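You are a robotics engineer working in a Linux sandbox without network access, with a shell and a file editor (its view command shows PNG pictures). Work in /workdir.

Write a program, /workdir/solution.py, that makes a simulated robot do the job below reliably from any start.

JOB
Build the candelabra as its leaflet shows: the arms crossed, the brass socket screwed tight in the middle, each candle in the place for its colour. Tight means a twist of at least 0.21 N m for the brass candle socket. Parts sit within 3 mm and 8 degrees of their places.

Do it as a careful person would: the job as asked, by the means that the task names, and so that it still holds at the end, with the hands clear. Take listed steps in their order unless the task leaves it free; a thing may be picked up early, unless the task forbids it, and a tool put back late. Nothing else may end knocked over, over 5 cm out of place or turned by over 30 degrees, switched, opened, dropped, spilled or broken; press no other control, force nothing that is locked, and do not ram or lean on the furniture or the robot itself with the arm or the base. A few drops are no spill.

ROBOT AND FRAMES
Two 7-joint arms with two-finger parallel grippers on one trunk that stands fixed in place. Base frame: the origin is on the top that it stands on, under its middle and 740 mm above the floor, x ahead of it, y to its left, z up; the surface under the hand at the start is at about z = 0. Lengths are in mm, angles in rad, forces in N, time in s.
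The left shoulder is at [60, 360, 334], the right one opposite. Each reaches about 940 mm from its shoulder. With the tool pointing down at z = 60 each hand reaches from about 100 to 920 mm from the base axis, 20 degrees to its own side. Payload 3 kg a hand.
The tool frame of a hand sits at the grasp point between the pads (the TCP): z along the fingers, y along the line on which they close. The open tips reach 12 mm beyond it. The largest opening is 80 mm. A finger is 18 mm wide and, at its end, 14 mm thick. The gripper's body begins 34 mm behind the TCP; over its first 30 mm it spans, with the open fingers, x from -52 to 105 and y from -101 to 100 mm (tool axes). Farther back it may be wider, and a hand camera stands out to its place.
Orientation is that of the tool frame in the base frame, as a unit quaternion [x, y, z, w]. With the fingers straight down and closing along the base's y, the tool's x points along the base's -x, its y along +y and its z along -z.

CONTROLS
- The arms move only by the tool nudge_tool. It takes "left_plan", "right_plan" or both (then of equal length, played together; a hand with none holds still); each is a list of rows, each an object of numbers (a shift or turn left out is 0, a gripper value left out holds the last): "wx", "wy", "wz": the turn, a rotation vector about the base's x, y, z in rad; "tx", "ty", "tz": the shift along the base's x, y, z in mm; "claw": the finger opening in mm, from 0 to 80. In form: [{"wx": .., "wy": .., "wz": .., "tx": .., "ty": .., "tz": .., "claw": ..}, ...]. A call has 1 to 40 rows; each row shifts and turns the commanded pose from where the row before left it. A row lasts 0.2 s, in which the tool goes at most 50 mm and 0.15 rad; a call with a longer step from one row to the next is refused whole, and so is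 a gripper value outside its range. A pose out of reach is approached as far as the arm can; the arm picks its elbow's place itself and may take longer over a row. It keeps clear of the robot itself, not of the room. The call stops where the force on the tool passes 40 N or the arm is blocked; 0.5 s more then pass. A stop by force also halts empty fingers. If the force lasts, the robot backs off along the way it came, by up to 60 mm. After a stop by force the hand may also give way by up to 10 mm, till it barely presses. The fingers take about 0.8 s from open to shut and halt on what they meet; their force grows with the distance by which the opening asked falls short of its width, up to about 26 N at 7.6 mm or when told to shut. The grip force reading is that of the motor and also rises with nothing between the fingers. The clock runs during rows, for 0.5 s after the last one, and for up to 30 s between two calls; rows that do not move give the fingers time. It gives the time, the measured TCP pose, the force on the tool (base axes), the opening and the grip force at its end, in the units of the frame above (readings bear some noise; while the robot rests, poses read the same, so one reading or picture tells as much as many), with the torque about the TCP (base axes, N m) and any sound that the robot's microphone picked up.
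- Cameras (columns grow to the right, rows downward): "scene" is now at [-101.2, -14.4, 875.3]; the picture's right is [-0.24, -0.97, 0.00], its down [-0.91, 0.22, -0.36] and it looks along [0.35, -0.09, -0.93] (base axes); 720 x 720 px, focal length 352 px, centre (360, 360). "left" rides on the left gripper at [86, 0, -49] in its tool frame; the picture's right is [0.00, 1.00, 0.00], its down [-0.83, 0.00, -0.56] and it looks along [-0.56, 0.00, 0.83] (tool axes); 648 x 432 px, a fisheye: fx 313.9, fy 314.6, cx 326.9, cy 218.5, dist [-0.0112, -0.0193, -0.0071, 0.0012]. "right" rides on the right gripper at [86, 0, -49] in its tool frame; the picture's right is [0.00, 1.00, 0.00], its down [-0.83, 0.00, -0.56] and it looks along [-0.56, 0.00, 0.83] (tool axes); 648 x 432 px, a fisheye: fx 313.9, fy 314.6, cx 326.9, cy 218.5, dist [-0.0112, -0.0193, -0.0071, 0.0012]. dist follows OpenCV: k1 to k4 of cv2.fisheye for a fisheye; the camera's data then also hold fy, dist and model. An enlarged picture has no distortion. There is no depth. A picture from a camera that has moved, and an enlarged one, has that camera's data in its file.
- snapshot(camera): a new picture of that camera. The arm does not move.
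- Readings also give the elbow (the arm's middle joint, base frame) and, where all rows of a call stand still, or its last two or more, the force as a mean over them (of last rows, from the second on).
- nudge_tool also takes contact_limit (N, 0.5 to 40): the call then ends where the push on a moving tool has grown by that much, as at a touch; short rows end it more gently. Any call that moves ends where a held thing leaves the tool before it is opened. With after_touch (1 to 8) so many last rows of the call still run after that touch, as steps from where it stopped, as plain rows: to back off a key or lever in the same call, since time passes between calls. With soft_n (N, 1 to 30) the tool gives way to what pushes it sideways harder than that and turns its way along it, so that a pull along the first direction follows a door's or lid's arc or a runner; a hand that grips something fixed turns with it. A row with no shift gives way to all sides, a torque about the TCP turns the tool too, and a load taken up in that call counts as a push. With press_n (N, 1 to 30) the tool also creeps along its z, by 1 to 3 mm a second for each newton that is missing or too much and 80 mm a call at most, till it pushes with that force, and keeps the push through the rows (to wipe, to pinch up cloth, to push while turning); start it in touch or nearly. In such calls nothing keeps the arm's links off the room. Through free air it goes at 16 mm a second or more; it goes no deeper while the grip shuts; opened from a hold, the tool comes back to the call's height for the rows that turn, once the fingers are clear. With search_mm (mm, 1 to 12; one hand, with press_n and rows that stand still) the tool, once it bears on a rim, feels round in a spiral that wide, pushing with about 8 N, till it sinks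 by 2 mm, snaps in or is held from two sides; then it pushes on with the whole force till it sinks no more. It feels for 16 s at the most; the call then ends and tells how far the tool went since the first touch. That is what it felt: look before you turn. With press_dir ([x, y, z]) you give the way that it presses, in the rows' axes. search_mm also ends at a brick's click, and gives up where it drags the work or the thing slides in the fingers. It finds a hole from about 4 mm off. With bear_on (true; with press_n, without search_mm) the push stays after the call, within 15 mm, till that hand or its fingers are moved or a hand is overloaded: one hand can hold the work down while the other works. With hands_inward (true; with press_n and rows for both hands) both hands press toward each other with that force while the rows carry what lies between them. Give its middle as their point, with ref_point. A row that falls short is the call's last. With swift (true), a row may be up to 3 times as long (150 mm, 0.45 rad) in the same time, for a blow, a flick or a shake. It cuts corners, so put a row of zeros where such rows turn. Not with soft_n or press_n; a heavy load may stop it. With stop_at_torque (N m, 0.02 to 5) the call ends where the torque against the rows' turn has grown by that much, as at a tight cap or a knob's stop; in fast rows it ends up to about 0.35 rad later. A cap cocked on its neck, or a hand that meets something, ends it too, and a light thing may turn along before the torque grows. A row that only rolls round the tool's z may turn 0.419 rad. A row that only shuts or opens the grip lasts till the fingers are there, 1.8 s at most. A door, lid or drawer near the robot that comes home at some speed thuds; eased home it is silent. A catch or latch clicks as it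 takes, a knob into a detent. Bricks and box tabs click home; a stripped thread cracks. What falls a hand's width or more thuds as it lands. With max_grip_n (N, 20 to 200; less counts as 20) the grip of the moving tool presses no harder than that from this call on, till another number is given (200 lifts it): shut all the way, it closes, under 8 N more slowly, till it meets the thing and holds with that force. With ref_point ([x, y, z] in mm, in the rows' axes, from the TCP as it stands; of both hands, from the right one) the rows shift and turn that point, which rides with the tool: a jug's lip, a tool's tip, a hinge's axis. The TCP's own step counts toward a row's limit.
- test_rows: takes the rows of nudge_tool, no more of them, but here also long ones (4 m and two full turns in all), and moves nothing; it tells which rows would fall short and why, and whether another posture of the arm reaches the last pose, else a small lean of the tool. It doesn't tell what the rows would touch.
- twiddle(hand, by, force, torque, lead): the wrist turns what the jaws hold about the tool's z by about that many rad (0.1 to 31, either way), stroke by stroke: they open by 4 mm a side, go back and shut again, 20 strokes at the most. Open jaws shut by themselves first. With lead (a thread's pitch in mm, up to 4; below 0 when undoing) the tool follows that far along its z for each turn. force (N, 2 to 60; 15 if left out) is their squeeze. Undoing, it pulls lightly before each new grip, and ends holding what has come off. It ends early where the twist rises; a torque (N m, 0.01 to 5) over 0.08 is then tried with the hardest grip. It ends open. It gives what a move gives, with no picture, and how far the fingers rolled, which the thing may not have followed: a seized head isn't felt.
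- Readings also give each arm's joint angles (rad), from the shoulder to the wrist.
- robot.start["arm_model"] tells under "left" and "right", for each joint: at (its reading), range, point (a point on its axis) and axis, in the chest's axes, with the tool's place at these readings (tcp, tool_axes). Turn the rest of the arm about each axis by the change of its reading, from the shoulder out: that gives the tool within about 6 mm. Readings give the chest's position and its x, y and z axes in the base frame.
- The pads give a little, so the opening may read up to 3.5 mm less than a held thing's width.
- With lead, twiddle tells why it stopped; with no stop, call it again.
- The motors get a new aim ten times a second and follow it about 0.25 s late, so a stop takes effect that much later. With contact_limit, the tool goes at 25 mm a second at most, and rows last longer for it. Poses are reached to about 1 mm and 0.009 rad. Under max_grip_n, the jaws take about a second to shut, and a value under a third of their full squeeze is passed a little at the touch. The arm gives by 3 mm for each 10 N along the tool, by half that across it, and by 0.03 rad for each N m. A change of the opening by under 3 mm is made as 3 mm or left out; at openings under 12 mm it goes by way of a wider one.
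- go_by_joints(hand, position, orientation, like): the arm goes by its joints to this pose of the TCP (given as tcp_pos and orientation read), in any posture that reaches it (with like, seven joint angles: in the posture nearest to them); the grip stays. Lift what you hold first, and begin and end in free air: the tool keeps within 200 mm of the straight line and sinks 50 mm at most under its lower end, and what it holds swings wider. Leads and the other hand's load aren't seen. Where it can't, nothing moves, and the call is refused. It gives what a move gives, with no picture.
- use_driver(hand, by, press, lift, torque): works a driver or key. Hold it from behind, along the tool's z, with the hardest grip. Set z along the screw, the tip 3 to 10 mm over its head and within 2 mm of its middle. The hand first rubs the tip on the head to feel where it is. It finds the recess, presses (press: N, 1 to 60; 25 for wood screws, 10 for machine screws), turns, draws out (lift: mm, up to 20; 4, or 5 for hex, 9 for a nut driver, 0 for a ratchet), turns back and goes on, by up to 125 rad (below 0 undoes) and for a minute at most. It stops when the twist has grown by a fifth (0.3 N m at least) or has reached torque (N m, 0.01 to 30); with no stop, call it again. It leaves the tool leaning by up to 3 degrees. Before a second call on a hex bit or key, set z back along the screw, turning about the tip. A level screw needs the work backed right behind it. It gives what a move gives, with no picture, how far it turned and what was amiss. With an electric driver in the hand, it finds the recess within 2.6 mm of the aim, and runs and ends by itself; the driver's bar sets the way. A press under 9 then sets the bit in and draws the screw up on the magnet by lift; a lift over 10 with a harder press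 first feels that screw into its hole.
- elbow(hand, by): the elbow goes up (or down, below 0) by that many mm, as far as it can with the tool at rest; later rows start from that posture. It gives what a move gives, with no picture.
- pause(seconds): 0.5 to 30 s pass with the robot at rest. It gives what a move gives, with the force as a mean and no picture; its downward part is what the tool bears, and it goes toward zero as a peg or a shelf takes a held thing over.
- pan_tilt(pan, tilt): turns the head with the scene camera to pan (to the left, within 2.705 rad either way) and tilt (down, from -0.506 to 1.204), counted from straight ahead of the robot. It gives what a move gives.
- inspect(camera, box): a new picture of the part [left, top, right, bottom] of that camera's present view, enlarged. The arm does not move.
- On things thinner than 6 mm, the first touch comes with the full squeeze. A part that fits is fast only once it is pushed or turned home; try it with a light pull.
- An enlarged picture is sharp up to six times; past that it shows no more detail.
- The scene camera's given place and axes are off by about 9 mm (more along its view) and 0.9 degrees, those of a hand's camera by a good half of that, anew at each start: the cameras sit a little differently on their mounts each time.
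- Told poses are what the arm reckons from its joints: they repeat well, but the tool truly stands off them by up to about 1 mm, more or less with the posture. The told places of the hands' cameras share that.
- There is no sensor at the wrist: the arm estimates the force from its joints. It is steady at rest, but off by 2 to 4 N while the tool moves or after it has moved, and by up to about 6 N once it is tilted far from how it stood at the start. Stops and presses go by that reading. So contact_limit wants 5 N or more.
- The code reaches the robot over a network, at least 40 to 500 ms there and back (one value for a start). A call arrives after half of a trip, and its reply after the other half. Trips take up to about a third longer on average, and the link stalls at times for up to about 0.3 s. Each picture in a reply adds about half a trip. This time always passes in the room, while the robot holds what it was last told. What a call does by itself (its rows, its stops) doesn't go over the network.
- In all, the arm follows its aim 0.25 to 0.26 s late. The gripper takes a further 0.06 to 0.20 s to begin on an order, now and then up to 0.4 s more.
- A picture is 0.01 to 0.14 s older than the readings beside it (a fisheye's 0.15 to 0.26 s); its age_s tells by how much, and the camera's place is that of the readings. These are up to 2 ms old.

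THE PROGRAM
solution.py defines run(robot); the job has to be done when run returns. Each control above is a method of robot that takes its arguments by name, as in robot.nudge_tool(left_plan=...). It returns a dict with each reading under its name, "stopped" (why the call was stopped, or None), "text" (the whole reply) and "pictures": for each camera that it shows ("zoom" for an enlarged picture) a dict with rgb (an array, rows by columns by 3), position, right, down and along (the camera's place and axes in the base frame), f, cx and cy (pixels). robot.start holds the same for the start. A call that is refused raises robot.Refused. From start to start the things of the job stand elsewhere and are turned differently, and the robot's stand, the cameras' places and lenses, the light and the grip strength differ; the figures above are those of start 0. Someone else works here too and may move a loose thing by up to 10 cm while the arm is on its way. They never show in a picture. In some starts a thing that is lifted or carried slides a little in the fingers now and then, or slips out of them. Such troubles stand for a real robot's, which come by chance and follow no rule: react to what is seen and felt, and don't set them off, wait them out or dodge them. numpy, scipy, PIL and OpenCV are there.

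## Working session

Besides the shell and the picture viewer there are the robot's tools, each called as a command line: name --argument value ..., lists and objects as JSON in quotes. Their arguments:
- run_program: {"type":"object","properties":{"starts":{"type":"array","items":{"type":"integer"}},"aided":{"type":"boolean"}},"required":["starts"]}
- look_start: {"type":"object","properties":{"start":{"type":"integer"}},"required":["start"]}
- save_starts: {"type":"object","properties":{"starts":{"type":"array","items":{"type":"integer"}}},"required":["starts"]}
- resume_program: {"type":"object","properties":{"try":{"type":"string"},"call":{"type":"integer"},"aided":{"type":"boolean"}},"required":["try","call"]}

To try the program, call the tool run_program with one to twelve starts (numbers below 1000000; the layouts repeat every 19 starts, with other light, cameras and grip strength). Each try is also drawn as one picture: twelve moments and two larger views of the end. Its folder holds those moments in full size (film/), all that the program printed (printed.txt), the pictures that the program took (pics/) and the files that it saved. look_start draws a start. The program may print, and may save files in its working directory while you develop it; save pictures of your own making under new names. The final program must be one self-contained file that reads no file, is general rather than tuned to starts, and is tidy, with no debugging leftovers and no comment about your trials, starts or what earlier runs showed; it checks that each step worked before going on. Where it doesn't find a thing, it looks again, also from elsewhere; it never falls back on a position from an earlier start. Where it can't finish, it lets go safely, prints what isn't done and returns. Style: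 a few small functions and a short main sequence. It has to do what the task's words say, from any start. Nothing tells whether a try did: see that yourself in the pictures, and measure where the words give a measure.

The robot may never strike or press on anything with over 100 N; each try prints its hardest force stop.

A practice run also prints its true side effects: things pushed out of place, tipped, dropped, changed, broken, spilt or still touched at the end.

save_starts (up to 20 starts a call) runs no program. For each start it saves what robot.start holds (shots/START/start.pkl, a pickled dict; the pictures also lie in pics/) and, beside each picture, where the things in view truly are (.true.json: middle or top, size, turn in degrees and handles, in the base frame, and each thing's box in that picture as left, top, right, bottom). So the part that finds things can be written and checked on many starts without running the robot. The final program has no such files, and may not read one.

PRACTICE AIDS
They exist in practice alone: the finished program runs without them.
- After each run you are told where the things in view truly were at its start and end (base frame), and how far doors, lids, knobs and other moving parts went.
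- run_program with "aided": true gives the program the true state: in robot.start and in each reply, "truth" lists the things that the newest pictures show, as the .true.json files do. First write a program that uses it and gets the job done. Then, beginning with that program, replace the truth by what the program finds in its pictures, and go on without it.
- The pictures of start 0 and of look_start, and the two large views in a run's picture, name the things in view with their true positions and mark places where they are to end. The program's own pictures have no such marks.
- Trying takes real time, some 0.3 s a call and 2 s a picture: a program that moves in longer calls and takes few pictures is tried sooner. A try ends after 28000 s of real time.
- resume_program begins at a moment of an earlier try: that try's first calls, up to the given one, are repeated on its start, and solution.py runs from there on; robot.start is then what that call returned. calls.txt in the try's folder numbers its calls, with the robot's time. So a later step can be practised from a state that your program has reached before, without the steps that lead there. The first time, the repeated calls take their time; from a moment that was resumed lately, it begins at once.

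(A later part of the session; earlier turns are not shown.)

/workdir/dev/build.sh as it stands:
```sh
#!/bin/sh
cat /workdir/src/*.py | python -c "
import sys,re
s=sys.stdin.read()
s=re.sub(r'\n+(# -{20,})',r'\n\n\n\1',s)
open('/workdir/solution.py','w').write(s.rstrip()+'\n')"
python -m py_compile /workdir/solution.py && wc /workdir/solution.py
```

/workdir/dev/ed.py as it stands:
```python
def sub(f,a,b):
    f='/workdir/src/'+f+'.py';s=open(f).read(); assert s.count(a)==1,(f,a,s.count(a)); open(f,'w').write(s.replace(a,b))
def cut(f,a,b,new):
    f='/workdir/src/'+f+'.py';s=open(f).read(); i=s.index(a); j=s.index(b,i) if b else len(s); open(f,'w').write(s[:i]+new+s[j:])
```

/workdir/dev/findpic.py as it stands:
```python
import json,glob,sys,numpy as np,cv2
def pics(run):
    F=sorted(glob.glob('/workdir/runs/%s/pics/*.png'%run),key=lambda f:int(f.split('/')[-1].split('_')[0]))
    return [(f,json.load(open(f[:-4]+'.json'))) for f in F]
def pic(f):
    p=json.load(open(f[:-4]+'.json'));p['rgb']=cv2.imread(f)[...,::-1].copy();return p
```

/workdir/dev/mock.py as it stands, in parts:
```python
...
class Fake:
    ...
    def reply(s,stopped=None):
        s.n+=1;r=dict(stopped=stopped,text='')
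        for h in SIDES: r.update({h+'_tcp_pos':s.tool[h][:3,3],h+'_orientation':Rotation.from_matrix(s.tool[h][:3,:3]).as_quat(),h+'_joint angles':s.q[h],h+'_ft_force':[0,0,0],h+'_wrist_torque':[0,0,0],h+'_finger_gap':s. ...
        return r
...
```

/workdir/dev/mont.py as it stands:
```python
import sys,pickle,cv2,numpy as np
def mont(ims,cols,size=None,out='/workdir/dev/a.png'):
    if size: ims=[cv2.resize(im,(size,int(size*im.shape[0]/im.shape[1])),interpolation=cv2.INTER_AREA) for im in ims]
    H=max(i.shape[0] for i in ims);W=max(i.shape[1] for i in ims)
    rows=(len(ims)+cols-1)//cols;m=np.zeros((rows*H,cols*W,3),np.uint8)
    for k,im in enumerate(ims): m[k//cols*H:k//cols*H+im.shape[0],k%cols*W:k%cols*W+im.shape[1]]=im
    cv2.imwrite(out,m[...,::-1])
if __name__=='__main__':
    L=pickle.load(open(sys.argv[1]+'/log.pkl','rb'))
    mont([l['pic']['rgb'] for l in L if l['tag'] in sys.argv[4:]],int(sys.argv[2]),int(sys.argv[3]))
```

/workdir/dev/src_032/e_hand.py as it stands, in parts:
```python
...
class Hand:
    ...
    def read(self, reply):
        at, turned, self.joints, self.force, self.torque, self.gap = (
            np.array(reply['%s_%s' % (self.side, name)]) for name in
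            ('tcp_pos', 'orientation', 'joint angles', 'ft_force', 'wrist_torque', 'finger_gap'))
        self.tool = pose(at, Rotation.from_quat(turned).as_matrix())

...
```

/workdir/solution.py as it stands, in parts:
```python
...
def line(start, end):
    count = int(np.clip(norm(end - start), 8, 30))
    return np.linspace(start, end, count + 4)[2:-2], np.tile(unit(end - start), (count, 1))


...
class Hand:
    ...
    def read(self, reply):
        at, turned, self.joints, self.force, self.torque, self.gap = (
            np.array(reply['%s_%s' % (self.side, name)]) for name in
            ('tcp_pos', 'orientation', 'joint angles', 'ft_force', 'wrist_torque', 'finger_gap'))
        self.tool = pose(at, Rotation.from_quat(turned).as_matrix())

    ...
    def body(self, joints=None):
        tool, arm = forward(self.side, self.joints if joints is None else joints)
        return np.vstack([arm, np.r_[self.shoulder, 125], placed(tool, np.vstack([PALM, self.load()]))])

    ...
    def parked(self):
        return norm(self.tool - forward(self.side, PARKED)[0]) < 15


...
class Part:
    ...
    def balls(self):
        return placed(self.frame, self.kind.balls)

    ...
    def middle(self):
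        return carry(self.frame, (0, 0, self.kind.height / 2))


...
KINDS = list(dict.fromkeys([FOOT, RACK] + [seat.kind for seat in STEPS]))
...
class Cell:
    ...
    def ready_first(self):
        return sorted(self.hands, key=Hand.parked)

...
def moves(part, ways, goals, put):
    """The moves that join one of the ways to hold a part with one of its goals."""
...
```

```bash
cd /workdir/dev; sed -i 's/\btrial\b/imagined/g' ../src/g_cell.py; python - <<'E'
from ed import *
sub('e_hand','''        at, turned, self.joints, self.force, self.torque, self.gap = (
            np.array(reply['%s_%s' % (self.side, name)]) for name in
            ('tcp_pos', 'orientation', 'joint angles', 'ft_force', 'wrist_torque', 'finger_gap'))
''','''        at, turned, self.joints, self.torque, self.gap = (
            np.array(reply['%s_%s' % (self.side, name)]) for name in
            ('tcp_pos', 'orientation', 'joint angles', 'wrist_torque', 'finger_gap'))
''')
E
awk 'length>130{print FILENAME":"FNR": "$0}' ../src/*.py | sed 's#../src/##'
```

```text
b_shapes.py:65:         self.lines = joined([line(left, 0 * left), line(-left, 0 * left), line(left, left + slant / 2), line(-left, slant / 2 - left)])
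b_shapes.py:89:     return Turned([(11.5, 0), (11.5, 3), (8, 6), (8, 11), (cup - 0.9, 15), (cup, 19), (cup, 36.3), (cup + 1, 38.5), (cup + 1, 40)],
b_shapes.py:105: BASE = Turned([(54.7, 0), (54.7, 5.7), (46, 11), (44.2, 13.6), (20, 22), (14, 26), (15, 29.5)], [(54.7, 5.7), (44.25, 13.6), (15, 29.5)])
c_vision.py:143:     found = [refine(shape, frame, [view], slack, axes, coarse) for frame in likely_poses(shape, frames, view, offsets, blur_mm, 3)]
e_hand.py:81:         """Goes from posture to posture, in stages so short that the tool keeps near the straight line. Tells whether it arrived."""
e_hand.py:84:         bowed = norm(path - np.linspace(path[0], path[-1], 15), axis=1).max() > 150 or path[:, 2].min() < path[[0, -1], 2].min() - 35
f_parts.py:80:             np.vstack([post(35, 128, 6.5, 13), [(0, 0, 5, 26)], np.insert(ring(38, 0)[0][::6], 3, 19, 1)]), 134, 9, 106, SILVER, True)
f_parts.py:90: RACK = Kind('rack', Block(230, 48, 0, 26), np.vstack([chain((-104, y, 13), (104, y, 13), 16, 13) for y in (-12, 12)]), 26, 48, 13, (0.4, 0.33, 0.27), True)
g_cell.py:128:     for aside, hand, off in product((-35, 0) if cell.held() else (0, 30, -30), cell.ready_first(), (0.8, -0.8, 0, 1.6, -1.6, 2.2, -2.2)):
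g_cell.py:238:             found.append((cost + 3 * (clearance(sight, obstacles) < 0) + 1.5 * abs(grasp[2, 1]) + 0.4 * hand.parked(), grasp, over))
g_cell.py:259:             yield Move(cost + put_cost + 0.15 * abs(over_goal - over_part).max(), put.hand, part, grasp, over_part, goal, over_goal)
g_cell.py:399:             move = cheapest(cell, [move for hand in cell.hands for move in moves(part, ways[hand], goals, table_reach(cell, hand, part))])
g_cell.py:420:         return by.any() and (part.middle() + by)[0] > 150 and aside[-1] < max(aside[0] + 1, 410) and gaps.min() > min(gaps[0] - 2, 2)
h_work.py:320:     gaps = {other: clearance(other.balls(), part.balls()) for kind in KINDS[2:] for other in cell.loose(kind) if other is not part}
i_survey.py:127:     return fit(shape, [frame], view, grid((reach, reach, 0), step), (9, 9, 9, 0.015, 0.015, 0), blur_mm=step / 1.5, coarse=(2.5, 1.8, 1.3))
i_survey.py:245:     """Measures how a seated arm with its load is turned; the foot is taken to turn with the long one. Tells whether it was seen."""
```

```bash
cd /workdir/dev; ./build.sh; cp ../solution.py /tmp/before.py; python - <<'E'
from ed import *
sub('b_shapes','line(-left, 0 * left), line(left, left + slant / 2)','line(-left, 0 * left),\n                             line(left, left + slant / 2)')
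sub('b_shapes','(cup, 19), (cup, 36.3), (cup + 1, 38.5)','(cup, 19), (cup, 36.3),\n                   (cup + 1, 38.5)')
sub('b_shapes','(14, 26), (15, 29.5)], [(54.7','(14, 26), (15, 29.5)],\n              [(54.7')
sub('c_vision','slack, axes, coarse) for frame in likely','slack, axes, coarse)\n             for frame in likely')
sub('e_hand','Goes from posture to posture, in stages so short that the tool keeps near the straight line. Tells whether it arrived.','Goes from posture to posture, in stages that keep the tool near the straight line. Tells whether it arrived.')
sub('e_hand','''bowed = norm(path - np.linspace(path[0], path[-1], 15), axis=1).max() > 150 or path[:, 2].min() < path[[0, -1], 2].min() - 35''','''bowed = (norm(path - np.linspace(path[0], path[-1], 15), axis=1).max() > 150
                 or path[:, 2].min() < path[[0, -1], 2].min() - 35)''')
sub('f_parts','3, 19, 1)]), 134, 9','3, 19, 1)]),\n            134, 9')
sub('f_parts','for y in (-12, 12)]), 26, 48','for y in (-12, 12)]),\n            26, 48')
sub('g_cell','cell.ready_first(), (0.8, -0.8','cell.ready_first(),\n                                    (0.8, -0.8')
sub('g_cell','+ 0.4 * hand.parked(), grasp, over))','+ 0.4 * hand.parked(),\n                          grasp, over))')
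sub('g_cell','.max(), put.hand, part, grasp, over_part','.max(),\n                       put.hand, part, grasp, over_part')
sub('g_cell','[move for hand in cell.hands for move in moves(part, ways[hand]','[move for hand in cell.hands\n                                   for move in moves(part, ways[hand]')
sub('g_cell','''return by.any() and (part.middle() + by)[0] > 150 and aside[-1] < max(aside[0] + 1, 410) and gaps.min() > min(gaps[0] - 2, 2)''','''return (by.any() and (part.middle() + by)[0] > 150 and aside[-1] < max(aside[0] + 1, 410)
                and gaps.min() > min(gaps[0] - 2, 2))''')
sub('h_work','part.balls()) for kind in KINDS[2:] for other','part.balls())\n            for kind in KINDS[2:] for other')
sub('i_survey','0.015, 0.015, 0), blur_mm','0.015, 0.015, 0),\n               blur_mm')
sub('i_survey','Measures how a seated arm with its load is turned; the foot is taken to turn with the long one. Tells whether it was seen.','Measures how a seated arm with its load is turned; the foot turns with the long one. Tells whether it was seen.')
E
./build.sh; python - <<'E'
import ast
def d(f):
    t=ast.parse(open(f).read())
    for n in ast.walk(t):
        if isinstance(n,ast.FunctionDef) and ast.get_docstring(n): n.body=n.body[1:]
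    return ast.dump(t)
print(d('/tmp/before.py')==d('/workdir/solution.py'))
E
grep -n "\.force\b" ../src/*.py; OMP_NUM_THREADS=1 timeout 250 python mock.py 024_start122 2>&1 | tail -3; cp -r ../src src_033; cp ../solution.py solution_033.py; head -20 ../solution.py; ls ../runs | grep -E "start2[1-9][0-9]" | head -20
```

```text
 2010 11923 92965 /workdir/solution.py
 2024 11918 93227 /workdir/solution.py
True
   l0.4 l0.5 l0.5 l0.6 r2.8 l1.5 l0.6 l3.1 l3.7 r5.4 r5.2 r1.8 l2.3 l1.6 l0.5 r1.8 r0.6 r0.9 r0.9 l6.0
   sim 1159 s, calls 436, oracle 115, cpu 41 s
      hits
"""Builds the candelabra of the leaflet with two arms and their hand cameras.

Lengths are in mm, angles in rad. A pose is a 4 x 4 matrix in the base frame.
"""
from collections import Counter
from copy import copy
from dataclasses import dataclass
from functools import cache
from itertools import accumulate, chain as concatenated, groupby, islice, product

import cv2
import numpy as np
from numpy.linalg import inv, norm
from scipy import ndimage
from scipy.optimize import least_squares
from scipy.sparse.csgraph import dijkstra
from scipy.spatial.distance import cdist
from scipy.spatial.transform import Rotation


029_start210
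029_start211
```

run_program --starts '[212,213,214,215,216,217,218,219,220,221,222,223]'

```text
start 212: the program ran to its end; ended at 1507 s after 1005 calls; force stops 0; side effects: none; picture: runs/033_start212/film.png
truly, at the start (base frame, mm): candelabra foot middle [220.0, 60.0, 67.0], turned 41.0 degrees; long wooden bead middle [568.0, 483.0, 17.0], turned -45.0 degrees; long candle arm middle [167.0, 333.0, 13.0], turned -100.0 degrees; round wooden bead middle [623.0, 391.0, 13.0], turned 2.0 degrees; short candle arm middle [288.0, 239.0, 13.0], turned 57.0 degrees; brass collar middle [374.0, 447.0, 6.0], turned 157.0 degrees; drip pan middle [336.0, -378.0, 5.0], turned 172.0 degrees; drip pan middle [348.0, -37.0, 5.0], turned 154.0 degrees; silver candle socket middle [423.0, 8.0, 20.0], turned -30.0 degrees; drip pan middle [518.0, 63.0, 5.0], turned -38.0 degrees; silver candle socket middle [363.0, -218.0, 20.0], turned 36.0 degrees; drip pan middle [147.0, -100.0, 5.0], turned 179.0 degrees; silver candle socket middle [213.0, -297.0, 20.0], turned 75.0 degrees; drip pan middle [109.0, -233.0, 5.0], turned -85.0 degrees; silver candle socket middle [460.0, -253.0, 20.0], turned -161.0 degrees; red dinner candle middle [459.0, 307.0, 50.0], turned -88.0 degrees
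truly, at the end (base frame, mm): candelabra foot middle [220.0, 60.0, 67.0], turned 41.0 degrees; long wooden bead middle [220.0, 60.0, 47.0], turned -96.0 degrees; long candle arm middle [220.0, 60.0, 76.0], turned -51.0 degrees; round wooden bead middle [219.0, 60.0, 86.0], turned -79.0 degrees; short candle arm middle [220.0, 60.0, 111.0], turned 42.0 degrees; brass collar middle [219.0, 60.0, 114.0], turned 92.0 degrees; drip pan middle [271.0, 106.0, 112.0], turned 123.0 degrees; drip pan middle [156.0, 137.0, 77.0], turned 73.0 degrees; silver candle socket middle [156.0, 137.0, 96.0], turned 12.0 degrees; drip pan middle [220.0, 60.0, 124.0], turned -44.0 degrees; silver candle socket middle [169.0, 15.0, 131.0], turned -11.0 degrees; drip pan middle [168.0, 14.0, 112.0], turned -110.0 degrees; silver candle socket middle [270.0, 105.0, 131.0], turned 28.0 degrees; drip pan middle [283.0, -18.0, 77.0], turned -151.0 degrees; silver candle socket middle [283.0, -18.0, 96.0], turned -78.0 degrees; red dinner candle middle [219.0, 60.0, 186.0], turned 100.0 degrees
Setback: the fingers did not get around the brass socket
Setback: the fingers did not get around the brass socket

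start 213: the program ran to its end; ended at 1520 s after 1032 calls; force stops 0; side effects: none; picture: runs/033_start213/film.png
truly, at the start (base frame, mm): candelabra foot middle [546.0, -77.0, 67.0], turned 93.0 degrees; long wooden bead middle [566.0, 175.0, 17.0], turned -135.0 degrees; long candle arm middle [173.0, 4.0, 13.0], turned -83.0 degrees; round wooden bead middle [200.0, -154.0, 13.0], turned -93.0 degrees; short candle arm middle [320.0, 298.0, 13.0], turned 99.0 degrees; brass collar middle [393.0, 304.0, 6.0], turned 145.0 degrees; drip pan middle [263.0, -22.0, 5.0], turned 30.0 degrees; drip pan middle [281.0, -383.0, 5.0], turned 166.0 degrees; silver candle socket middle [279.0, -118.0, 20.0], turned -169.0 degrees; silver candle socket middle [324.0, -308.0, 20.0], turned -177.0 degrees; drip pan middle [408.0, -172.0, 5.0], turned 102.0 degrees; silver candle socket middle [438.0, -377.0, 20.0], turned 24.0 degrees; drip pan middle [396.0, -444.0, 5.0], turned 119.0 degrees; silver candle socket middle [294.0, -517.0, 20.0], turned 74.0 degrees; red dinner candle middle [411.0, 82.0, 50.0], turned -108.0 degrees; cream dinner candle middle [439.0, 170.0, 50.0], turned -108.0 degrees
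truly, at the end (base frame, mm): candelabra foot middle [469.0, 400.0, 67.0], turned -180.0 degrees; long wooden bead middle [469.0, 400.0, 47.0], turned -107.0 degrees; long candle arm middle [469.0, 400.0, 76.0], turned -91.0 degrees; round wooden bead middle [469.0, 400.0, 86.0], turned -66.0 degrees; short candle arm middle [469.0, 400.0, 111.0], turned -2.0 degrees; brass collar middle [469.0, 400.0, 114.0], turned 96.0 degrees; drip pan middle [469.0, 399.0, 124.0], turned 55.0 degrees; drip pan middle [401.0, 401.0, 112.0], turned -38.0 degrees; silver candle socket middle [471.0, 500.0, 96.0], turned -155.0 degrees; drip pan middle [468.0, 300.0, 77.0], turned -143.0 degrees; silver candle socket middle [468.0, 299.0, 96.0], turned -58.0 degrees; drip pan middle [471.0, 499.0, 77.0], turned 89.0 degrees; silver candle socket middle [537.0, 397.0, 131.0], turned 70.0 degrees; drip pan middle [537.0, 397.0, 112.0], turned -137.0 degrees; silver candle socket middle [401.0, 402.0, 131.0], turned -159.0 degrees; red dinner candle middle [469.0, 400.0, 186.0], turned -18.0 degrees
Setback: the drip pan slipped out of the fingers
Setback: the drip pan slipped out of the fingers
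Setback: the silver socket is not where it was

start 214: the program ran to its end; ended at 1431 s after 1005 calls; force stops 0; side effects: none; picture: runs/033_start214/film.png
truly, at the start (base frame, mm): candelabra foot middle [310.0, -223.0, 67.0], turned 175.0 degrees; long wooden bead middle [397.0, -42.0, 17.0], turned -47.0 degrees; long candle arm middle [204.0, 241.0, 13.0], turned 68.0 degrees; round wooden bead middle [287.0, 18.0, 13.0], turned 27.0 degrees; short candle arm middle [335.0, 203.0, 13.0], turned -89.0 degrees; brass collar middle [536.0, 255.0, 6.0], turned -158.0 degrees; drip pan middle [204.0, 23.0, 5.0], turned 132.0 degrees; drip pan middle [338.0, -337.0, 5.0], turned -38.0 degrees; silver candle socket middle [191.0, -224.0, 20.0], turned 36.0 degrees; drip pan middle [316.0, -493.0, 5.0], turned 88.0 degrees; silver candle socket middle [439.0, -282.0, 20.0], turned 134.0 degrees; drip pan middle [497.0, -77.0, 5.0], turned -148.0 degrees; silver candle socket middle [466.0, -368.0, 20.0], turned -91.0 degrees; drip pan middle [222.0, -62.0, 5.0], turned 103.0 degrees; silver candle socket middle [347.0, -564.0, 20.0], turned 95.0 degrees; red dinner candle middle [464.0, 109.0, 50.0], turned -82.0 degrees
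truly, at the end (base frame, mm): candelabra foot middle [310.0, -223.0, 67.0], turned 175.0 degrees; long wooden bead middle [310.0, -224.0, 47.0], turned -97.0 degrees; long candle arm middle [310.0, -223.0, 76.0], turned -96.0 degrees; round wooden bead middle [310.0, -224.0, 86.0], turned 5.0 degrees; short candle arm middle [310.0, -224.0, 111.0], turned 176.0 degrees; brass collar middle [310.0, -224.0, 114.0], turned 136.0 degrees; drip pan middle [299.0, -322.0, 77.0], turned 6.0 degrees; drip pan middle [379.0, -229.0, 112.0], turned 3.0 degrees; silver candle socket middle [321.0, -124.0, 96.0], turned -78.0 degrees; drip pan middle [242.0, -218.0, 112.0], turned 129.0 degrees; silver candle socket middle [299.0, -323.0, 96.0], turned 83.0 degrees; drip pan middle [311.0, -224.0, 124.0], turned -133.0 degrees; silver candle socket middle [378.0, -229.0, 131.0], turned -65.0 degrees; drip pan middle [321.0, -124.0, 77.0], turned 82.0 degrees; silver candle socket middle [243.0, -218.0, 131.0], turned 101.0 degrees; red dinner candle middle [310.0, -223.0, 186.0], turned -96.0 degrees
Setback: the brass socket is not where it was
Setback: the left arm did not get through
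Setback: the short arm slipped out of the fingers
Setback: the cream candle slipped out of the fingers

start 215: the program ran to its end; ended at 1242 s after 847 calls; force stops 0; side effects: none; picture: runs/033_start215/film.png
truly, at the start (base frame, mm): candelabra foot middle [269.0, -85.0, 67.0], turned 73.0 degrees; long wooden bead middle [242.0, 87.0, 17.0], turned -32.0 degrees; long candle arm middle [190.0, 231.0, 13.0], turned -175.0 degrees; round wooden bead middle [610.0, 111.0, 13.0], turned 123.0 degrees; short candle arm middle [540.0, -131.0, 13.0], turned 35.0 degrees; brass collar middle [464.0, 332.0, 6.0], turned 45.0 degrees; drip pan middle [339.0, -196.0, 5.0], turned 179.0 degrees; drip pan middle [263.0, -366.0, 5.0], turned -129.0 degrees; silver candle socket middle [392.0, -56.0, 20.0], turned 21.0 degrees; drip pan middle [174.0, -251.0, 5.0], turned -174.0 degrees; silver candle socket middle [410.0, -411.0, 20.0], turned -6.0 degrees; drip pan middle [339.0, -491.0, 5.0], turned 20.0 degrees; silver candle socket middle [440.0, -474.0, 20.0], turned 134.0 degrees; drip pan middle [309.0, -270.0, 5.0], turned 35.0 degrees; silver candle socket middle [332.0, -636.0, 20.0], turned 59.0 degrees; red dinner candle middle [450.0, 150.0, 50.0], turned -90.0 degrees
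truly, at the end (base frame, mm): candelabra foot middle [268.0, -85.0, 67.0], turned 73.0 degrees; long wooden bead middle [269.0, -85.0, 47.0], turned -49.0 degrees; long candle arm middle [268.0, -85.0, 76.0], turned -109.0 degrees; round wooden bead middle [269.0, -85.0, 86.0], turned 44.0 degrees; short candle arm middle [268.0, -85.0, 111.0], turned -17.0 degrees; brass collar middle [269.0, -84.0, 114.0], turned -63.0 degrees; drip pan middle [203.0, -65.0, 112.0], turned -108.0 degrees; drip pan middle [334.0, -104.0, 112.0], turned 19.0 degrees; silver candle socket middle [236.0, -180.0, 96.0], turned -57.0 degrees; drip pan middle [235.0, -180.0, 77.0], turned -147.0 degrees; silver candle socket middle [333.0, -104.0, 131.0], turned 22.0 degrees; drip pan middle [300.0, 10.0, 77.0], turned 16.0 degrees; silver candle socket middle [301.0, 10.0, 96.0], turned -171.0 degrees; drip pan middle [268.0, -85.0, 124.0], turned -29.0 degrees; silver candle socket middle [203.0, -65.0, 131.0], turned 118.0 degrees; red dinner candle middle [269.0, -85.0, 186.0], turned -137.0 degrees

start 216: the program ran to its end; ended at 1377 s after 925 calls; force stops 0; side effects: none; picture: runs/033_start216/film.png
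truly, at the start (base frame, mm): candelabra foot middle [365.0, 103.0, 67.0], turned 117.0 degrees; long wooden bead middle [399.0, -33.0, 17.0], turned 132.0 degrees; long candle arm middle [56.0, 178.0, 13.0], turned 138.0 degrees; round wooden bead middle [415.0, 500.0, 13.0], turned 94.0 degrees; short candle arm middle [243.0, 331.0, 13.0], turned -96.0 degrees; brass collar middle [486.0, 72.0, 6.0], turned -79.0 degrees; drip pan middle [123.0, -80.0, 5.0], turned -88.0 degrees; drip pan middle [413.0, -370.0, 5.0], turned -53.0 degrees; silver candle socket middle [474.0, -12.0, 20.0], turned -84.0 degrees; drip pan middle [150.0, -260.0, 5.0], turned 99.0 degrees; silver candle socket middle [321.0, -141.0, 20.0], turned 19.0 degrees; drip pan middle [314.0, -412.0, 5.0], turned 6.0 degrees; silver candle socket middle [332.0, -235.0, 20.0], turned -146.0 degrees; drip pan middle [266.0, -47.0, 5.0], turned -70.0 degrees; silver candle socket middle [338.0, -321.0, 20.0], turned 105.0 degrees; red dinner candle middle [500.0, 339.0, 50.0], turned -92.0 degrees
truly, at the end (base frame, mm): candelabra foot middle [365.0, 102.0, 67.0], turned 116.0 degrees; long wooden bead middle [365.0, 102.0, 47.0], turned 143.0 degrees; long candle arm middle [365.0, 102.0, 76.0], turned -153.0 degrees; round wooden bead middle [365.0, 102.0, 86.0], turned 89.0 degrees; short candle arm middle [364.0, 102.0, 111.0], turned 115.0 degrees; brass collar middle [364.0, 102.0, 114.0], turned -9.0 degrees; drip pan middle [393.0, 41.0, 112.0], turned 72.0 degrees; drip pan middle [275.0, 57.0, 77.0], turned -25.0 degrees; silver candle socket middle [335.0, 164.0, 131.0], turned -104.0 degrees; drip pan middle [453.0, 147.0, 77.0], turned 112.0 degrees; silver candle socket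 middle [454.0, 147.0, 96.0], turned 16.0 degrees; drip pan middle [335.0, 164.0, 112.0], turned -29.0 degrees; silver candle socket middle [275.0, 57.0, 96.0], turned -74.0 degrees; drip pan middle [364.0, 102.0, 124.0], turned -46.0 degrees; silver candle socket middle [393.0, 41.0, 131.0], turned 144.0 degrees; red dinner candle middle [364.0, 103.0, 186.0], turned -169.0 degrees
Setback: the left arm did not get through

start 217: the program ran to its end; ended at 1595 s after 966 calls; force stops 0; side effects: none; picture: runs/033_start217/film.png
truly, at the start (base frame, mm): candelabra foot middle [239.0, -11.0, 67.0], turned 158.0 degrees; long wooden bead middle [166.0, 294.0, 17.0], turned 45.0 degrees; long candle arm middle [487.0, 60.0, 13.0], turned 66.0 degrees; round wooden bead middle [6.0, 88.0, 13.0], turned 103.0 degrees; short candle arm middle [249.0, 159.0, 13.0], turned -100.0 degrees; brass collar middle [119.0, 113.0, 6.0], turned -41.0 degrees; drip pan middle [86.0, -64.0, 5.0], turned 30.0 degrees; silver candle socket middle [335.0, -234.0, 20.0], turned 179.0 degrees; drip pan middle [230.0, -407.0, 5.0], turned 59.0 degrees; silver candle socket middle [400.0, -282.0, 20.0], turned 79.0 degrees; drip pan middle [137.0, -199.0, 5.0], turned -10.0 degrees; silver candle socket middle [314.0, -312.0, 20.0], turned 87.0 degrees; drip pan middle [231.0, -308.0, 5.0], turned 77.0 degrees; silver candle socket middle [406.0, -425.0, 20.0], turned -135.0 degrees; red dinner candle middle [345.0, 203.0, 50.0], turned -102.0 degrees; cream dinner candle middle [365.0, 293.0, 50.0], turned -102.0 degrees
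truly, at the end (base frame, mm): candelabra foot middle [239.0, -11.0, 67.0], turned 157.0 degrees; long wooden bead middle [240.0, -11.0, 47.0], turned 66.0 degrees; long candle arm middle [239.0, -11.0, 76.0], turned -23.0 degrees; round wooden bead middle [240.0, -12.0, 86.0], turned -117.0 degrees; short candle arm middle [240.0, -11.0, 111.0], turned 64.0 degrees; brass collar middle [239.0, -11.0, 114.0], turned -37.0 degrees; drip pan middle [240.0, -12.0, 124.0], turned -86.0 degrees; drip pan middle [269.0, 50.0, 112.0], turned 170.0 degrees; silver candle socket middle [332.0, -51.0, 96.0], turned 157.0 degrees; drip pan middle [209.0, -72.0, 112.0], turned 108.0 degrees; silver candle socket middle [269.0, 49.0, 131.0], turned 24.0 degrees; drip pan middle [331.0, -50.0, 77.0], turned -78.0 degrees; silver candle socket middle [147.0, 28.0, 96.0], turned 139.0 degrees; drip pan middle [148.0, 28.0, 77.0], turned 178.0 degrees; silver candle socket middle [210.0, -73.0, 131.0], turned -86.0 degrees; red dinner candle middle [239.0, -12.0, 186.0], turned -160.0 degrees
Setback: the brass socket slipped out of the fingers
Setback: the drip pan slipped out of the fingers

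start 218: the program ran to its end; ended at 1412 s after 841 calls; force stops 0; side effects: none; picture: runs/033_start218/film.png
truly, at the start (base frame, mm): candelabra foot middle [196.0, -3.0, 67.0], turned 162.0 degrees; long wooden bead middle [222.0, -129.0, 17.0], turned 122.0 degrees; long candle arm middle [74.0, 171.0, 13.0], turned 145.0 degrees; round wooden bead middle [553.0, 350.0, 13.0], turned -132.0 degrees; short candle arm middle [537.0, 48.0, 13.0], turned -4.0 degrees; brass collar middle [539.0, 123.0, 6.0], turned -4.0 degrees; drip pan middle [153.0, -187.0, 5.0], turned -70.0 degrees; silver candle socket middle [401.0, -134.0, 20.0], turned 19.0 degrees; drip pan middle [305.0, -514.0, 5.0], turned 2.0 degrees; silver candle socket middle [315.0, -333.0, 20.0], turned -65.0 degrees; drip pan middle [229.0, -195.0, 5.0], turned 5.0 degrees; silver candle socket middle [264.0, -277.0, 20.0], turned -119.0 degrees; drip pan middle [320.0, -150.0, 5.0], turned -59.0 degrees; silver candle socket middle [294.0, -391.0, 20.0], turned 39.0 degrees; red dinner candle middle [350.0, 255.0, 50.0], turned -89.0 degrees; cream dinner candle middle [349.0, 347.0, 50.0], turned -89.0 degrees
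truly, at the end (base frame, mm): candelabra foot middle [197.0, -3.0, 67.0], turned 162.0 degrees; long wooden bead middle [198.0, -4.0, 47.0], turned 163.0 degrees; long candle arm middle [197.0, -4.0, 76.0], turned -110.0 degrees; round wooden bead middle [198.0, -3.0, 86.0], turned 118.0 degrees; short candle arm middle [197.0, -3.0, 111.0], turned -18.0 degrees; brass collar middle [198.0, -3.0, 114.0], turned 1.0 degrees; drip pan middle [163.0, -98.0, 77.0], turned -70.0 degrees; drip pan middle [133.0, 17.0, 112.0], turned -103.0 degrees; silver candle socket middle [232.0, 91.0, 96.0], turned 29.0 degrees; drip pan middle [262.0, -24.0, 112.0], turned 167.0 degrees; silver candle socket middle [133.0, 18.0, 131.0], turned -174.0 degrees; drip pan middle [232.0, 90.0, 77.0], turned -90.0 degrees; silver candle socket middle [163.0, -98.0, 96.0], turned 87.0 degrees; drip pan middle [198.0, -3.0, 124.0], turned -64.0 degrees; silver candle socket middle [262.0, -25.0, 131.0], turned -68.0 degrees; red dinner candle middle [197.0, -4.0, 186.0], turned -78.0 degrees

start 219: the program ran to its end; ended at 1510 s after 931 calls; force stops 0; side effects: none; picture: runs/033_start219/film.png
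truly, at the start (base frame, mm): candelabra foot middle [196.0, -193.0, 67.0], turned 143.0 degrees; long wooden bead middle [232.0, -58.0, 17.0], turned -106.0 degrees; long candle arm middle [255.0, 130.0, 13.0], turned -90.0 degrees; round wooden bead middle [481.0, -185.0, 13.0], turned -56.0 degrees; short candle arm middle [333.0, 88.0, 13.0], turned -63.0 degrees; brass collar middle [356.0, 287.0, 6.0], turned -176.0 degrees; drip pan middle [147.0, -40.0, 5.0], turned 32.0 degrees; drip pan middle [384.0, -580.0, 5.0], turned -179.0 degrees; silver candle socket middle [453.0, -85.0, 20.0], turned -113.0 degrees; silver candle socket middle [320.0, -213.0, 20.0], turned -158.0 degrees; drip pan middle [390.0, -280.0, 5.0], turned -90.0 degrees; silver candle socket middle [265.0, -413.0, 20.0], turned -157.0 degrees; drip pan middle [408.0, -175.0, 5.0], turned 170.0 degrees; silver candle socket middle [441.0, -491.0, 20.0], turned 79.0 degrees; red dinner candle middle [450.0, 114.0, 50.0], turned -85.0 degrees; cream dinner candle middle [443.0, 205.0, 50.0], turned -85.0 degrees
truly, at the end (base frame, mm): candelabra foot middle [270.0, -140.0, 67.0], turned 165.0 degrees; long wooden bead middle [270.0, -140.0, 47.0], turned -107.0 degrees; long candle arm middle [270.0, -139.0, 76.0], turned 164.0 degrees; round wooden bead middle [270.0, -140.0, 86.0], turned -24.0 degrees; short candle arm middle [270.0, -140.0, 111.0], turned -108.0 degrees; brass collar middle [270.0, -140.0, 114.0], turned 166.0 degrees; drip pan middle [174.0, -112.0, 77.0], turned -163.0 degrees; drip pan middle [366.0, -166.0, 77.0], turned -30.0 degrees; silver candle socket middle [174.0, -112.0, 96.0], turned -24.0 degrees; drip pan middle [250.0, -205.0, 112.0], turned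 94.0 degrees; silver candle socket middle [367.0, -167.0, 96.0], turned -99.0 degrees; drip pan middle [270.0, -140.0, 124.0], turned -139.0 degrees; silver candle socket middle [249.0, -205.0, 131.0], turned 34.0 degrees; drip pan middle [291.0, -75.0, 112.0], turned -179.0 degrees; silver candle socket middle [291.0, -75.0, 131.0], turned 137.0 degrees; red dinner candle middle [270.0, -139.0, 186.0], turned -137.0 degrees

start 220: the program ran to its end; ended at 1168 s after 849 calls; force stops 0; side effects: none; picture: runs/033_start220/film.png
truly, at the start (base frame, mm): candelabra foot middle [273.0, -45.0, 67.0], turned -3.0 degrees; long wooden bead middle [448.0, 0.0, 17.0], turned 0.0 degrees; long candle arm middle [219.0, 331.0, 13.0], turned -55.0 degrees; round wooden bead middle [555.0, 372.0, 13.0], turned -116.0 degrees; short candle arm middle [140.0, 27.0, 13.0], turned 82.0 degrees; brass collar middle [522.0, 254.0, 6.0], turned -144.0 degrees; drip pan middle [151.0, -163.0, 5.0], turned -72.0 degrees; drip pan middle [252.0, -494.0, 5.0], turned -53.0 degrees; silver candle socket middle [538.0, -62.0, 20.0], turned 92.0 degrees; drip pan middle [190.0, -246.0, 5.0], turned -86.0 degrees; silver candle socket middle [364.0, -290.0, 20.0], turned 55.0 degrees; drip pan middle [421.0, -146.0, 5.0], turned -75.0 degrees; silver candle socket middle [426.0, -363.0, 20.0], turned 126.0 degrees; drip pan middle [339.0, -212.0, 5.0], turned -139.0 degrees; silver candle socket middle [376.0, -433.0, 20.0], turned -83.0 degrees; red dinner candle middle [421.0, 244.0, 50.0], turned -103.0 degrees
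truly, at the end (base frame, mm): candelabra foot middle [273.0, -45.0, 67.0], turned -3.0 degrees; long wooden bead middle [273.0, -45.0, 47.0], turned -47.0 degrees; long candle arm middle [273.0, -45.0, 76.0], turned 85.0 degrees; round wooden bead middle [274.0, -45.0, 86.0], turned 165.0 degrees; short candle arm middle [273.0, -45.0, 111.0], turned 177.0 degrees; brass collar middle [273.0, -45.0, 114.0], turned -133.0 degrees; drip pan middle [265.0, -144.0, 77.0], turned 28.0 degrees; drip pan middle [205.0, -42.0, 112.0], turned -11.0 degrees; silver candle socket middle [281.0, 55.0, 96.0], turned 88.0 degrees; drip pan middle [341.0, -48.0, 112.0], turned 105.0 degrees; silver candle socket middle [265.0, -144.0, 96.0], turned 66.0 degrees; drip pan middle [273.0, -45.0, 124.0], turned -138.0 degrees; silver candle socket middle [205.0, -42.0, 131.0], turned 154.0 degrees; drip pan middle [281.0, 55.0, 77.0], turned -144.0 degrees; silver candle socket middle [342.0, -48.0, 131.0], turned 93.0 degrees; red dinner candle middle [273.0, -45.0, 186.0], turned -152.0 degrees

start 221: the program ran to its end; ended at 1449 s after 853 calls; force stops 0; side effects: none; picture: runs/033_start221/film.png
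truly, at the start (base frame, mm): candelabra foot middle [230.0, -44.0, 67.0], turned 144.0 degrees; long wooden bead middle [299.0, -254.0, 17.0], turned 110.0 degrees; long candle arm middle [331.0, 222.0, 13.0], turned -87.0 degrees; round wooden bead middle [606.0, -9.0, 13.0], turned -85.0 degrees; short candle arm middle [151.0, 165.0, 13.0], turned -46.0 degrees; brass collar middle [423.0, -8.0, 6.0], turned 18.0 degrees; drip pan middle [283.0, -324.0, 5.0], turned -112.0 degrees; drip pan middle [274.0, -492.0, 5.0], turned 34.0 degrees; silver candle socket middle [425.0, -104.0, 20.0], turned -168.0 degrees; drip pan middle [194.0, -502.0, 5.0], turned -9.0 degrees; silver candle socket middle [204.0, -319.0, 20.0], turned 160.0 degrees; drip pan middle [371.0, -491.0, 5.0], turned 23.0 degrees; silver candle socket middle [378.0, -385.0, 20.0], turned 93.0 degrees; drip pan middle [387.0, -190.0, 5.0], turned 59.0 degrees; silver candle socket middle [426.0, -404.0, 20.0], turned -154.0 degrees; red dinner candle middle [407.0, 162.0, 50.0], turned -87.0 degrees
truly, at the end (base frame, mm): candelabra foot middle [230.0, -42.0, 67.0], turned 143.0 degrees; long wooden bead middle [230.0, -42.0, 47.0], turned 121.0 degrees; long candle arm middle [230.0, -41.0, 76.0], turned -38.0 degrees; round wooden bead middle [231.0, -42.0, 86.0], turned -108.0 degrees; short candle arm middle [230.0, -41.0, 111.0], turned -128.0 degrees; brass collar middle [230.0, -41.0, 114.0], turned -60.0 degrees; drip pan middle [310.0, -102.0, 77.0], turned -135.0 degrees; drip pan middle [272.0, 12.0, 112.0], turned -79.0 degrees; silver candle socket middle [310.0, -102.0, 96.0], turned 153.0 degrees; drip pan middle [189.0, -95.0, 112.0], turned -2.0 degrees; silver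 candle socket middle [151.0, 20.0, 96.0], turned -58.0 degrees; drip pan middle [152.0, 19.0, 77.0], turned -73.0 degrees; silver candle socket middle [188.0, -95.0, 131.0], turned 159.0 degrees; drip pan middle [230.0, -42.0, 124.0], turned 35.0 degrees; silver candle socket middle [272.0, 12.0, 131.0], turned -71.0 degrees; red dinner candle middle [230.0, -42.0, 186.0], turned -143.0 degrees

start 222: the program ran to its end; ended at 1386 s after 1014 calls; force stops 0; side effects: none; picture: runs/033_start222/film.png
truly, at the start (base frame, mm): candelabra foot middle [145.0, -104.0, 67.0], turned -73.0 degrees; long wooden bead middle [490.0, -91.0, 17.0], turned -73.0 degrees; long candle arm middle [270.0, 120.0, 13.0], turned -90.0 degrees; round wooden bead middle [289.0, -61.0, 13.0], turned -107.0 degrees; short candle arm middle [315.0, 130.0, 13.0], turned -90.0 degrees; brass collar middle [403.0, 49.0, 6.0], turned -131.0 degrees; drip pan middle [413.0, -162.0, 5.0], turned -165.0 degrees; drip pan middle [252.0, -394.0, 5.0], turned 49.0 degrees; silver candle socket middle [350.0, -304.0, 20.0], turned 91.0 degrees; drip pan middle [215.0, -578.0, 5.0], turned -5.0 degrees; silver candle socket middle [386.0, -229.0, 20.0], turned 152.0 degrees; drip pan middle [199.0, -484.0, 5.0], turned 43.0 degrees; silver candle socket middle [368.0, -436.0, 20.0], turned 178.0 degrees; drip pan middle [333.0, -155.0, 5.0], turned 47.0 degrees; silver candle socket middle [297.0, -631.0, 20.0], turned -136.0 degrees; red dinner candle middle [506.0, 140.0, 50.0], turned -71.0 degrees
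truly, at the end (base frame, mm): candelabra foot middle [390.0, -60.0, 67.0], turned -60.0 degrees; long wooden bead middle [390.0, -59.0, 47.0], turned -45.0 degrees; long candle arm middle [390.0, -60.0, 76.0], turned 28.0 degrees; round wooden bead middle [391.0, -60.0, 86.0], turned -64.0 degrees; short candle arm middle [390.0, -60.0, 111.0], turned -62.0 degrees; brass collar middle [391.0, -59.0, 114.0], turned -106.0 degrees; drip pan middle [390.0, -60.0, 124.0], turned 130.0 degrees; drip pan middle [358.0, 0.0, 112.0], turned -73.0 degrees; silver candle socket middle [478.0, -13.0, 96.0], turned 45.0 degrees; drip pan middle [302.0, -107.0, 77.0], turned 137.0 degrees; silver candle socket middle [302.0, -107.0, 96.0], turned -135.0 degrees; drip pan middle [423.0, -120.0, 112.0], turned -93.0 degrees; silver candle socket middle [422.0, -120.0, 131.0], turned 55.0 degrees; drip pan middle [478.0, -12.0, 77.0], turned 45.0 degrees; silver candle socket middle [358.0, 0.0, 131.0], turned -3.0 degrees; red dinner candle middle [390.0, -60.0, 186.0], turned -124.0 degrees
Setback: the drip pan slipped out of the fingers

start 223: the program ran to its end; ended at 1124 s after 868 calls; force stops 0; side effects: none; picture: runs/033_start223/film.png
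truly, at the start (base frame, mm): candelabra foot middle [373.0, -104.0, 67.0], turned 169.0 degrees; long wooden bead middle [347.0, 195.0, 17.0], turned -85.0 degrees; long candle arm middle [293.0, 181.0, 13.0], turned -85.0 degrees; round wooden bead middle [113.0, -178.0, 13.0], turned 16.0 degrees; short candle arm middle [37.0, 143.0, 13.0], turned 30.0 degrees; brass collar middle [237.0, 91.0, 6.0], turned -13.0 degrees; drip pan middle [257.0, -87.0, 5.0], turned -178.0 degrees; drip pan middle [291.0, -296.0, 5.0], turned 123.0 degrees; silver candle socket middle [362.0, -298.0, 20.0], turned -126.0 degrees; drip pan middle [286.0, -599.0, 5.0], turned 31.0 degrees; silver candle socket middle [355.0, -208.0, 20.0], turned 142.0 degrees; drip pan middle [430.0, -608.0, 5.0], turned 129.0 degrees; silver candle socket middle [454.0, -326.0, 20.0], turned 29.0 degrees; drip pan middle [249.0, -200.0, 5.0], turned -68.0 degrees; silver candle socket middle [397.0, -444.0, 20.0], turned 177.0 degrees; red dinner candle middle [436.0, 149.0, 50.0], turned -73.0 degrees
truly, at the end (base frame, mm): candelabra foot middle [374.0, -104.0, 67.0], turned 168.0 degrees; long wooden bead middle [374.0, -104.0, 47.0], turned -67.0 degrees; long candle arm middle [374.0, -104.0, 76.0], turned 169.0 degrees; round wooden bead middle [373.0, -105.0, 86.0], turned 107.0 degrees; short candle arm middle [373.0, -105.0, 111.0], turned 78.0 degrees; brass collar middle [373.0, -104.0, 114.0], turned -12.0 degrees; drip pan middle [471.0, -124.0, 77.0], turned 65.0 degrees; drip pan middle [388.0, -38.0, 112.0], turned 141.0 degrees; silver candle socket middle [276.0, -84.0, 96.0], turned -92.0 degrees; drip pan middle [359.0, -171.0, 112.0], turned 64.0 degrees; silver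 candle socket middle [472.0, -124.0, 96.0], turned -155.0 degrees; drip pan middle [374.0, -104.0, 124.0], turned -140.0 degrees; silver candle socket middle [387.0, -38.0, 131.0], turned 62.0 degrees; drip pan middle [276.0, -85.0, 77.0], turned -94.0 degrees; silver candle socket middle [359.0, -171.0, 131.0], turned -135.0 degrees; red dinner candle middle [373.0, -105.0, 186.0], turned -132.0 degrees
Setback: the left arm did not get through
Setback: the left arm did not get through
```

```bash
cd /workdir/dev; ls ../runs/033_start212 ../runs/033_start212/film; python -c "
import cv2;print(cv2.imread('/workdir/runs/033_start212/film.png').shape)
import glob
for f in sorted(glob.glob('/workdir/runs/033_start212/film/*')): print(f,cv2.imread(f).shape if f.endswith('png') else '')"; cat ../runs/033_start212/printed.txt | tail -5
```

```text
../runs/033_start212:
calls.txt
film
film.png
pics
printed.txt
solution.py

../runs/033_start212/film:
00_0s.png
01_50s.png
02_88s.png
03_144s.png
04_240s.png
05_339s.png
06_526s.png
07_685s.png
08_845s.png
09_1049s.png
10_1226s.png
11_1507s.png
(1000, 1280, 3)
/workdir/runs/033_start212/film/00_0s.png (400, 640, 3)
/workdir/runs/033_start212/film/01_50s.png (400, 640, 3)
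/workdir/runs/033_start212/film/02_88s.png (400, 640, 3)
/workdir/runs/033_start212/film/03_144s.png (400, 640, 3)
/workdir/runs/033_start212/film/04_240s.png (400, 640, 3)
/workdir/runs/033_start212/film/05_339s.png (400, 640, 3)
/workdir/runs/033_start212/film/06_526s.png (400, 640, 3)
/workdir/runs/033_start212/film/07_685s.png (400, 640, 3)
/workdir/runs/033_start212/film/08_845s.png (400, 640, 3)
/workdir/runs/033_start212/film/09_1049s.png (400, 640, 3)
/workdir/runs/033_start212/film/10_1226s.png (400, 640, 3)
/workdir/runs/033_start212/film/11_1507s.png (400, 640, 3)
Setback: the fingers did not get around the brass socket
Setback: the fingers did not get around the brass socket
```

View /workdir/runs/033_start212/film.png

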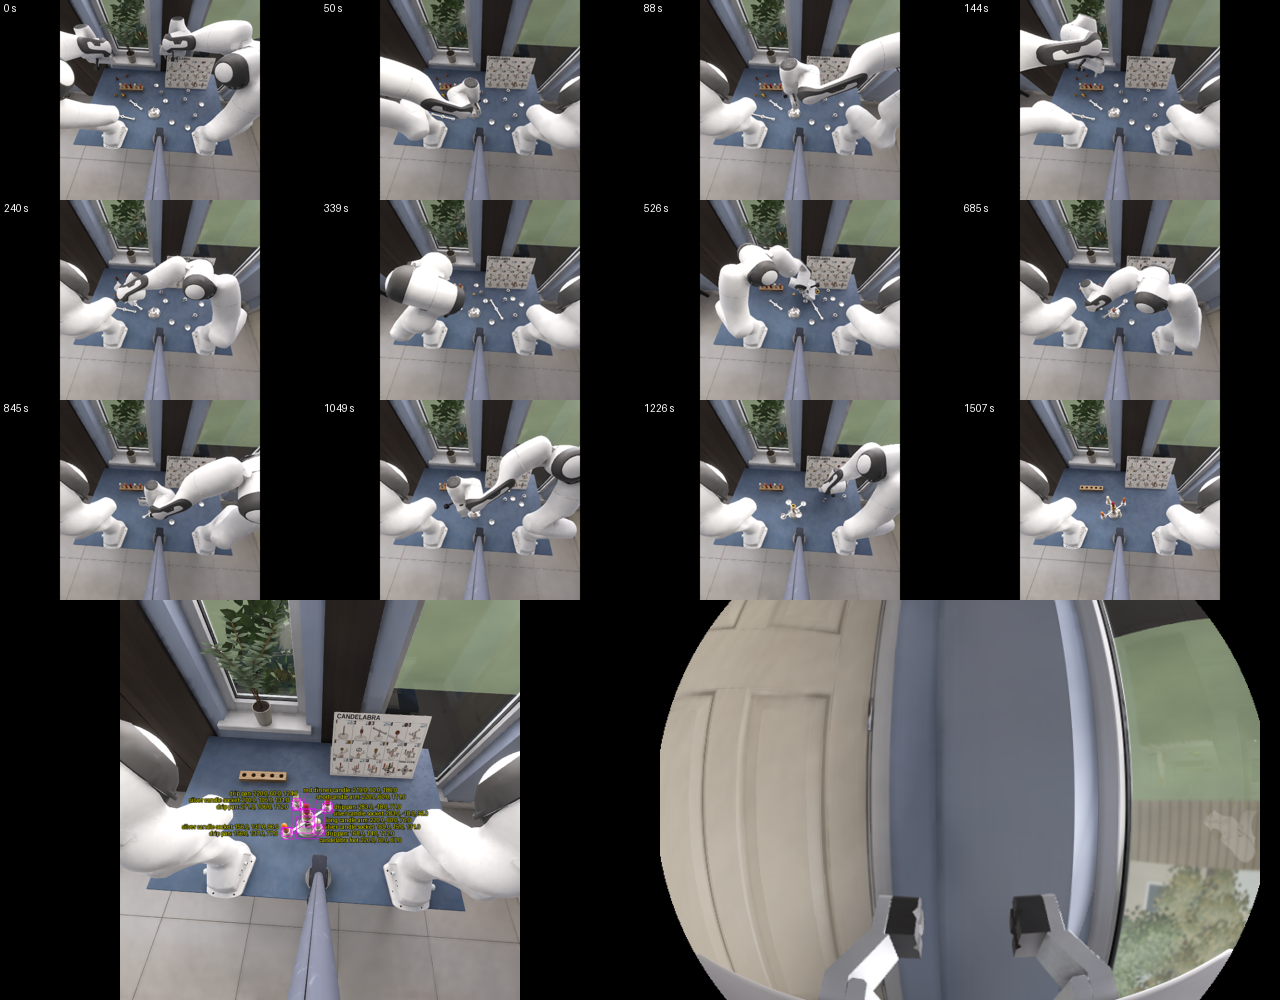

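```bash
cd /workdir/dev; cat > ends.py <<'E'
import sys,glob,cv2,numpy as np
from mont import mont
from findpic import pics
ims=[]
for k in sys.argv[2:]:
    run='%s_start%s'%(sys.argv[1],k);im=cv2.imread(sorted(glob.glob('/workdir/runs/%s/film/11_*'%run))[0])
    b,g,r=im.astype(float).transpose(2,0,1);m=((r>1.9*g)&(r>1.9*b)&(r>70)).astype(np.float32);m[:130]=0;m[310:]=0;m[:,:190]=0;m[:,450:]=0
    y,x=np.unravel_index(cv2.GaussianBlur(m,(0,0),9).argmax(),m.shape)
    a=cv2.resize(im[y-38:y+42,x-40:x+40],(390,390),interpolation=cv2.INTER_CUBIC);cv2.putText(a,k,(5,28),0,1,(0,255,255),2)
    ims+=[a[...,::-1],cv2.resize(cv2.imread(pics(run)[-1][0]),(390,390),interpolation=cv2.INTER_AREA)[...,::-1]]
mont(ims,4)
E
python ends.py 033 212 213 214 215 216 217; cp a.png b.png; python ends.py 033 218 219 220 221 222 223
```

```text
(no output)
```

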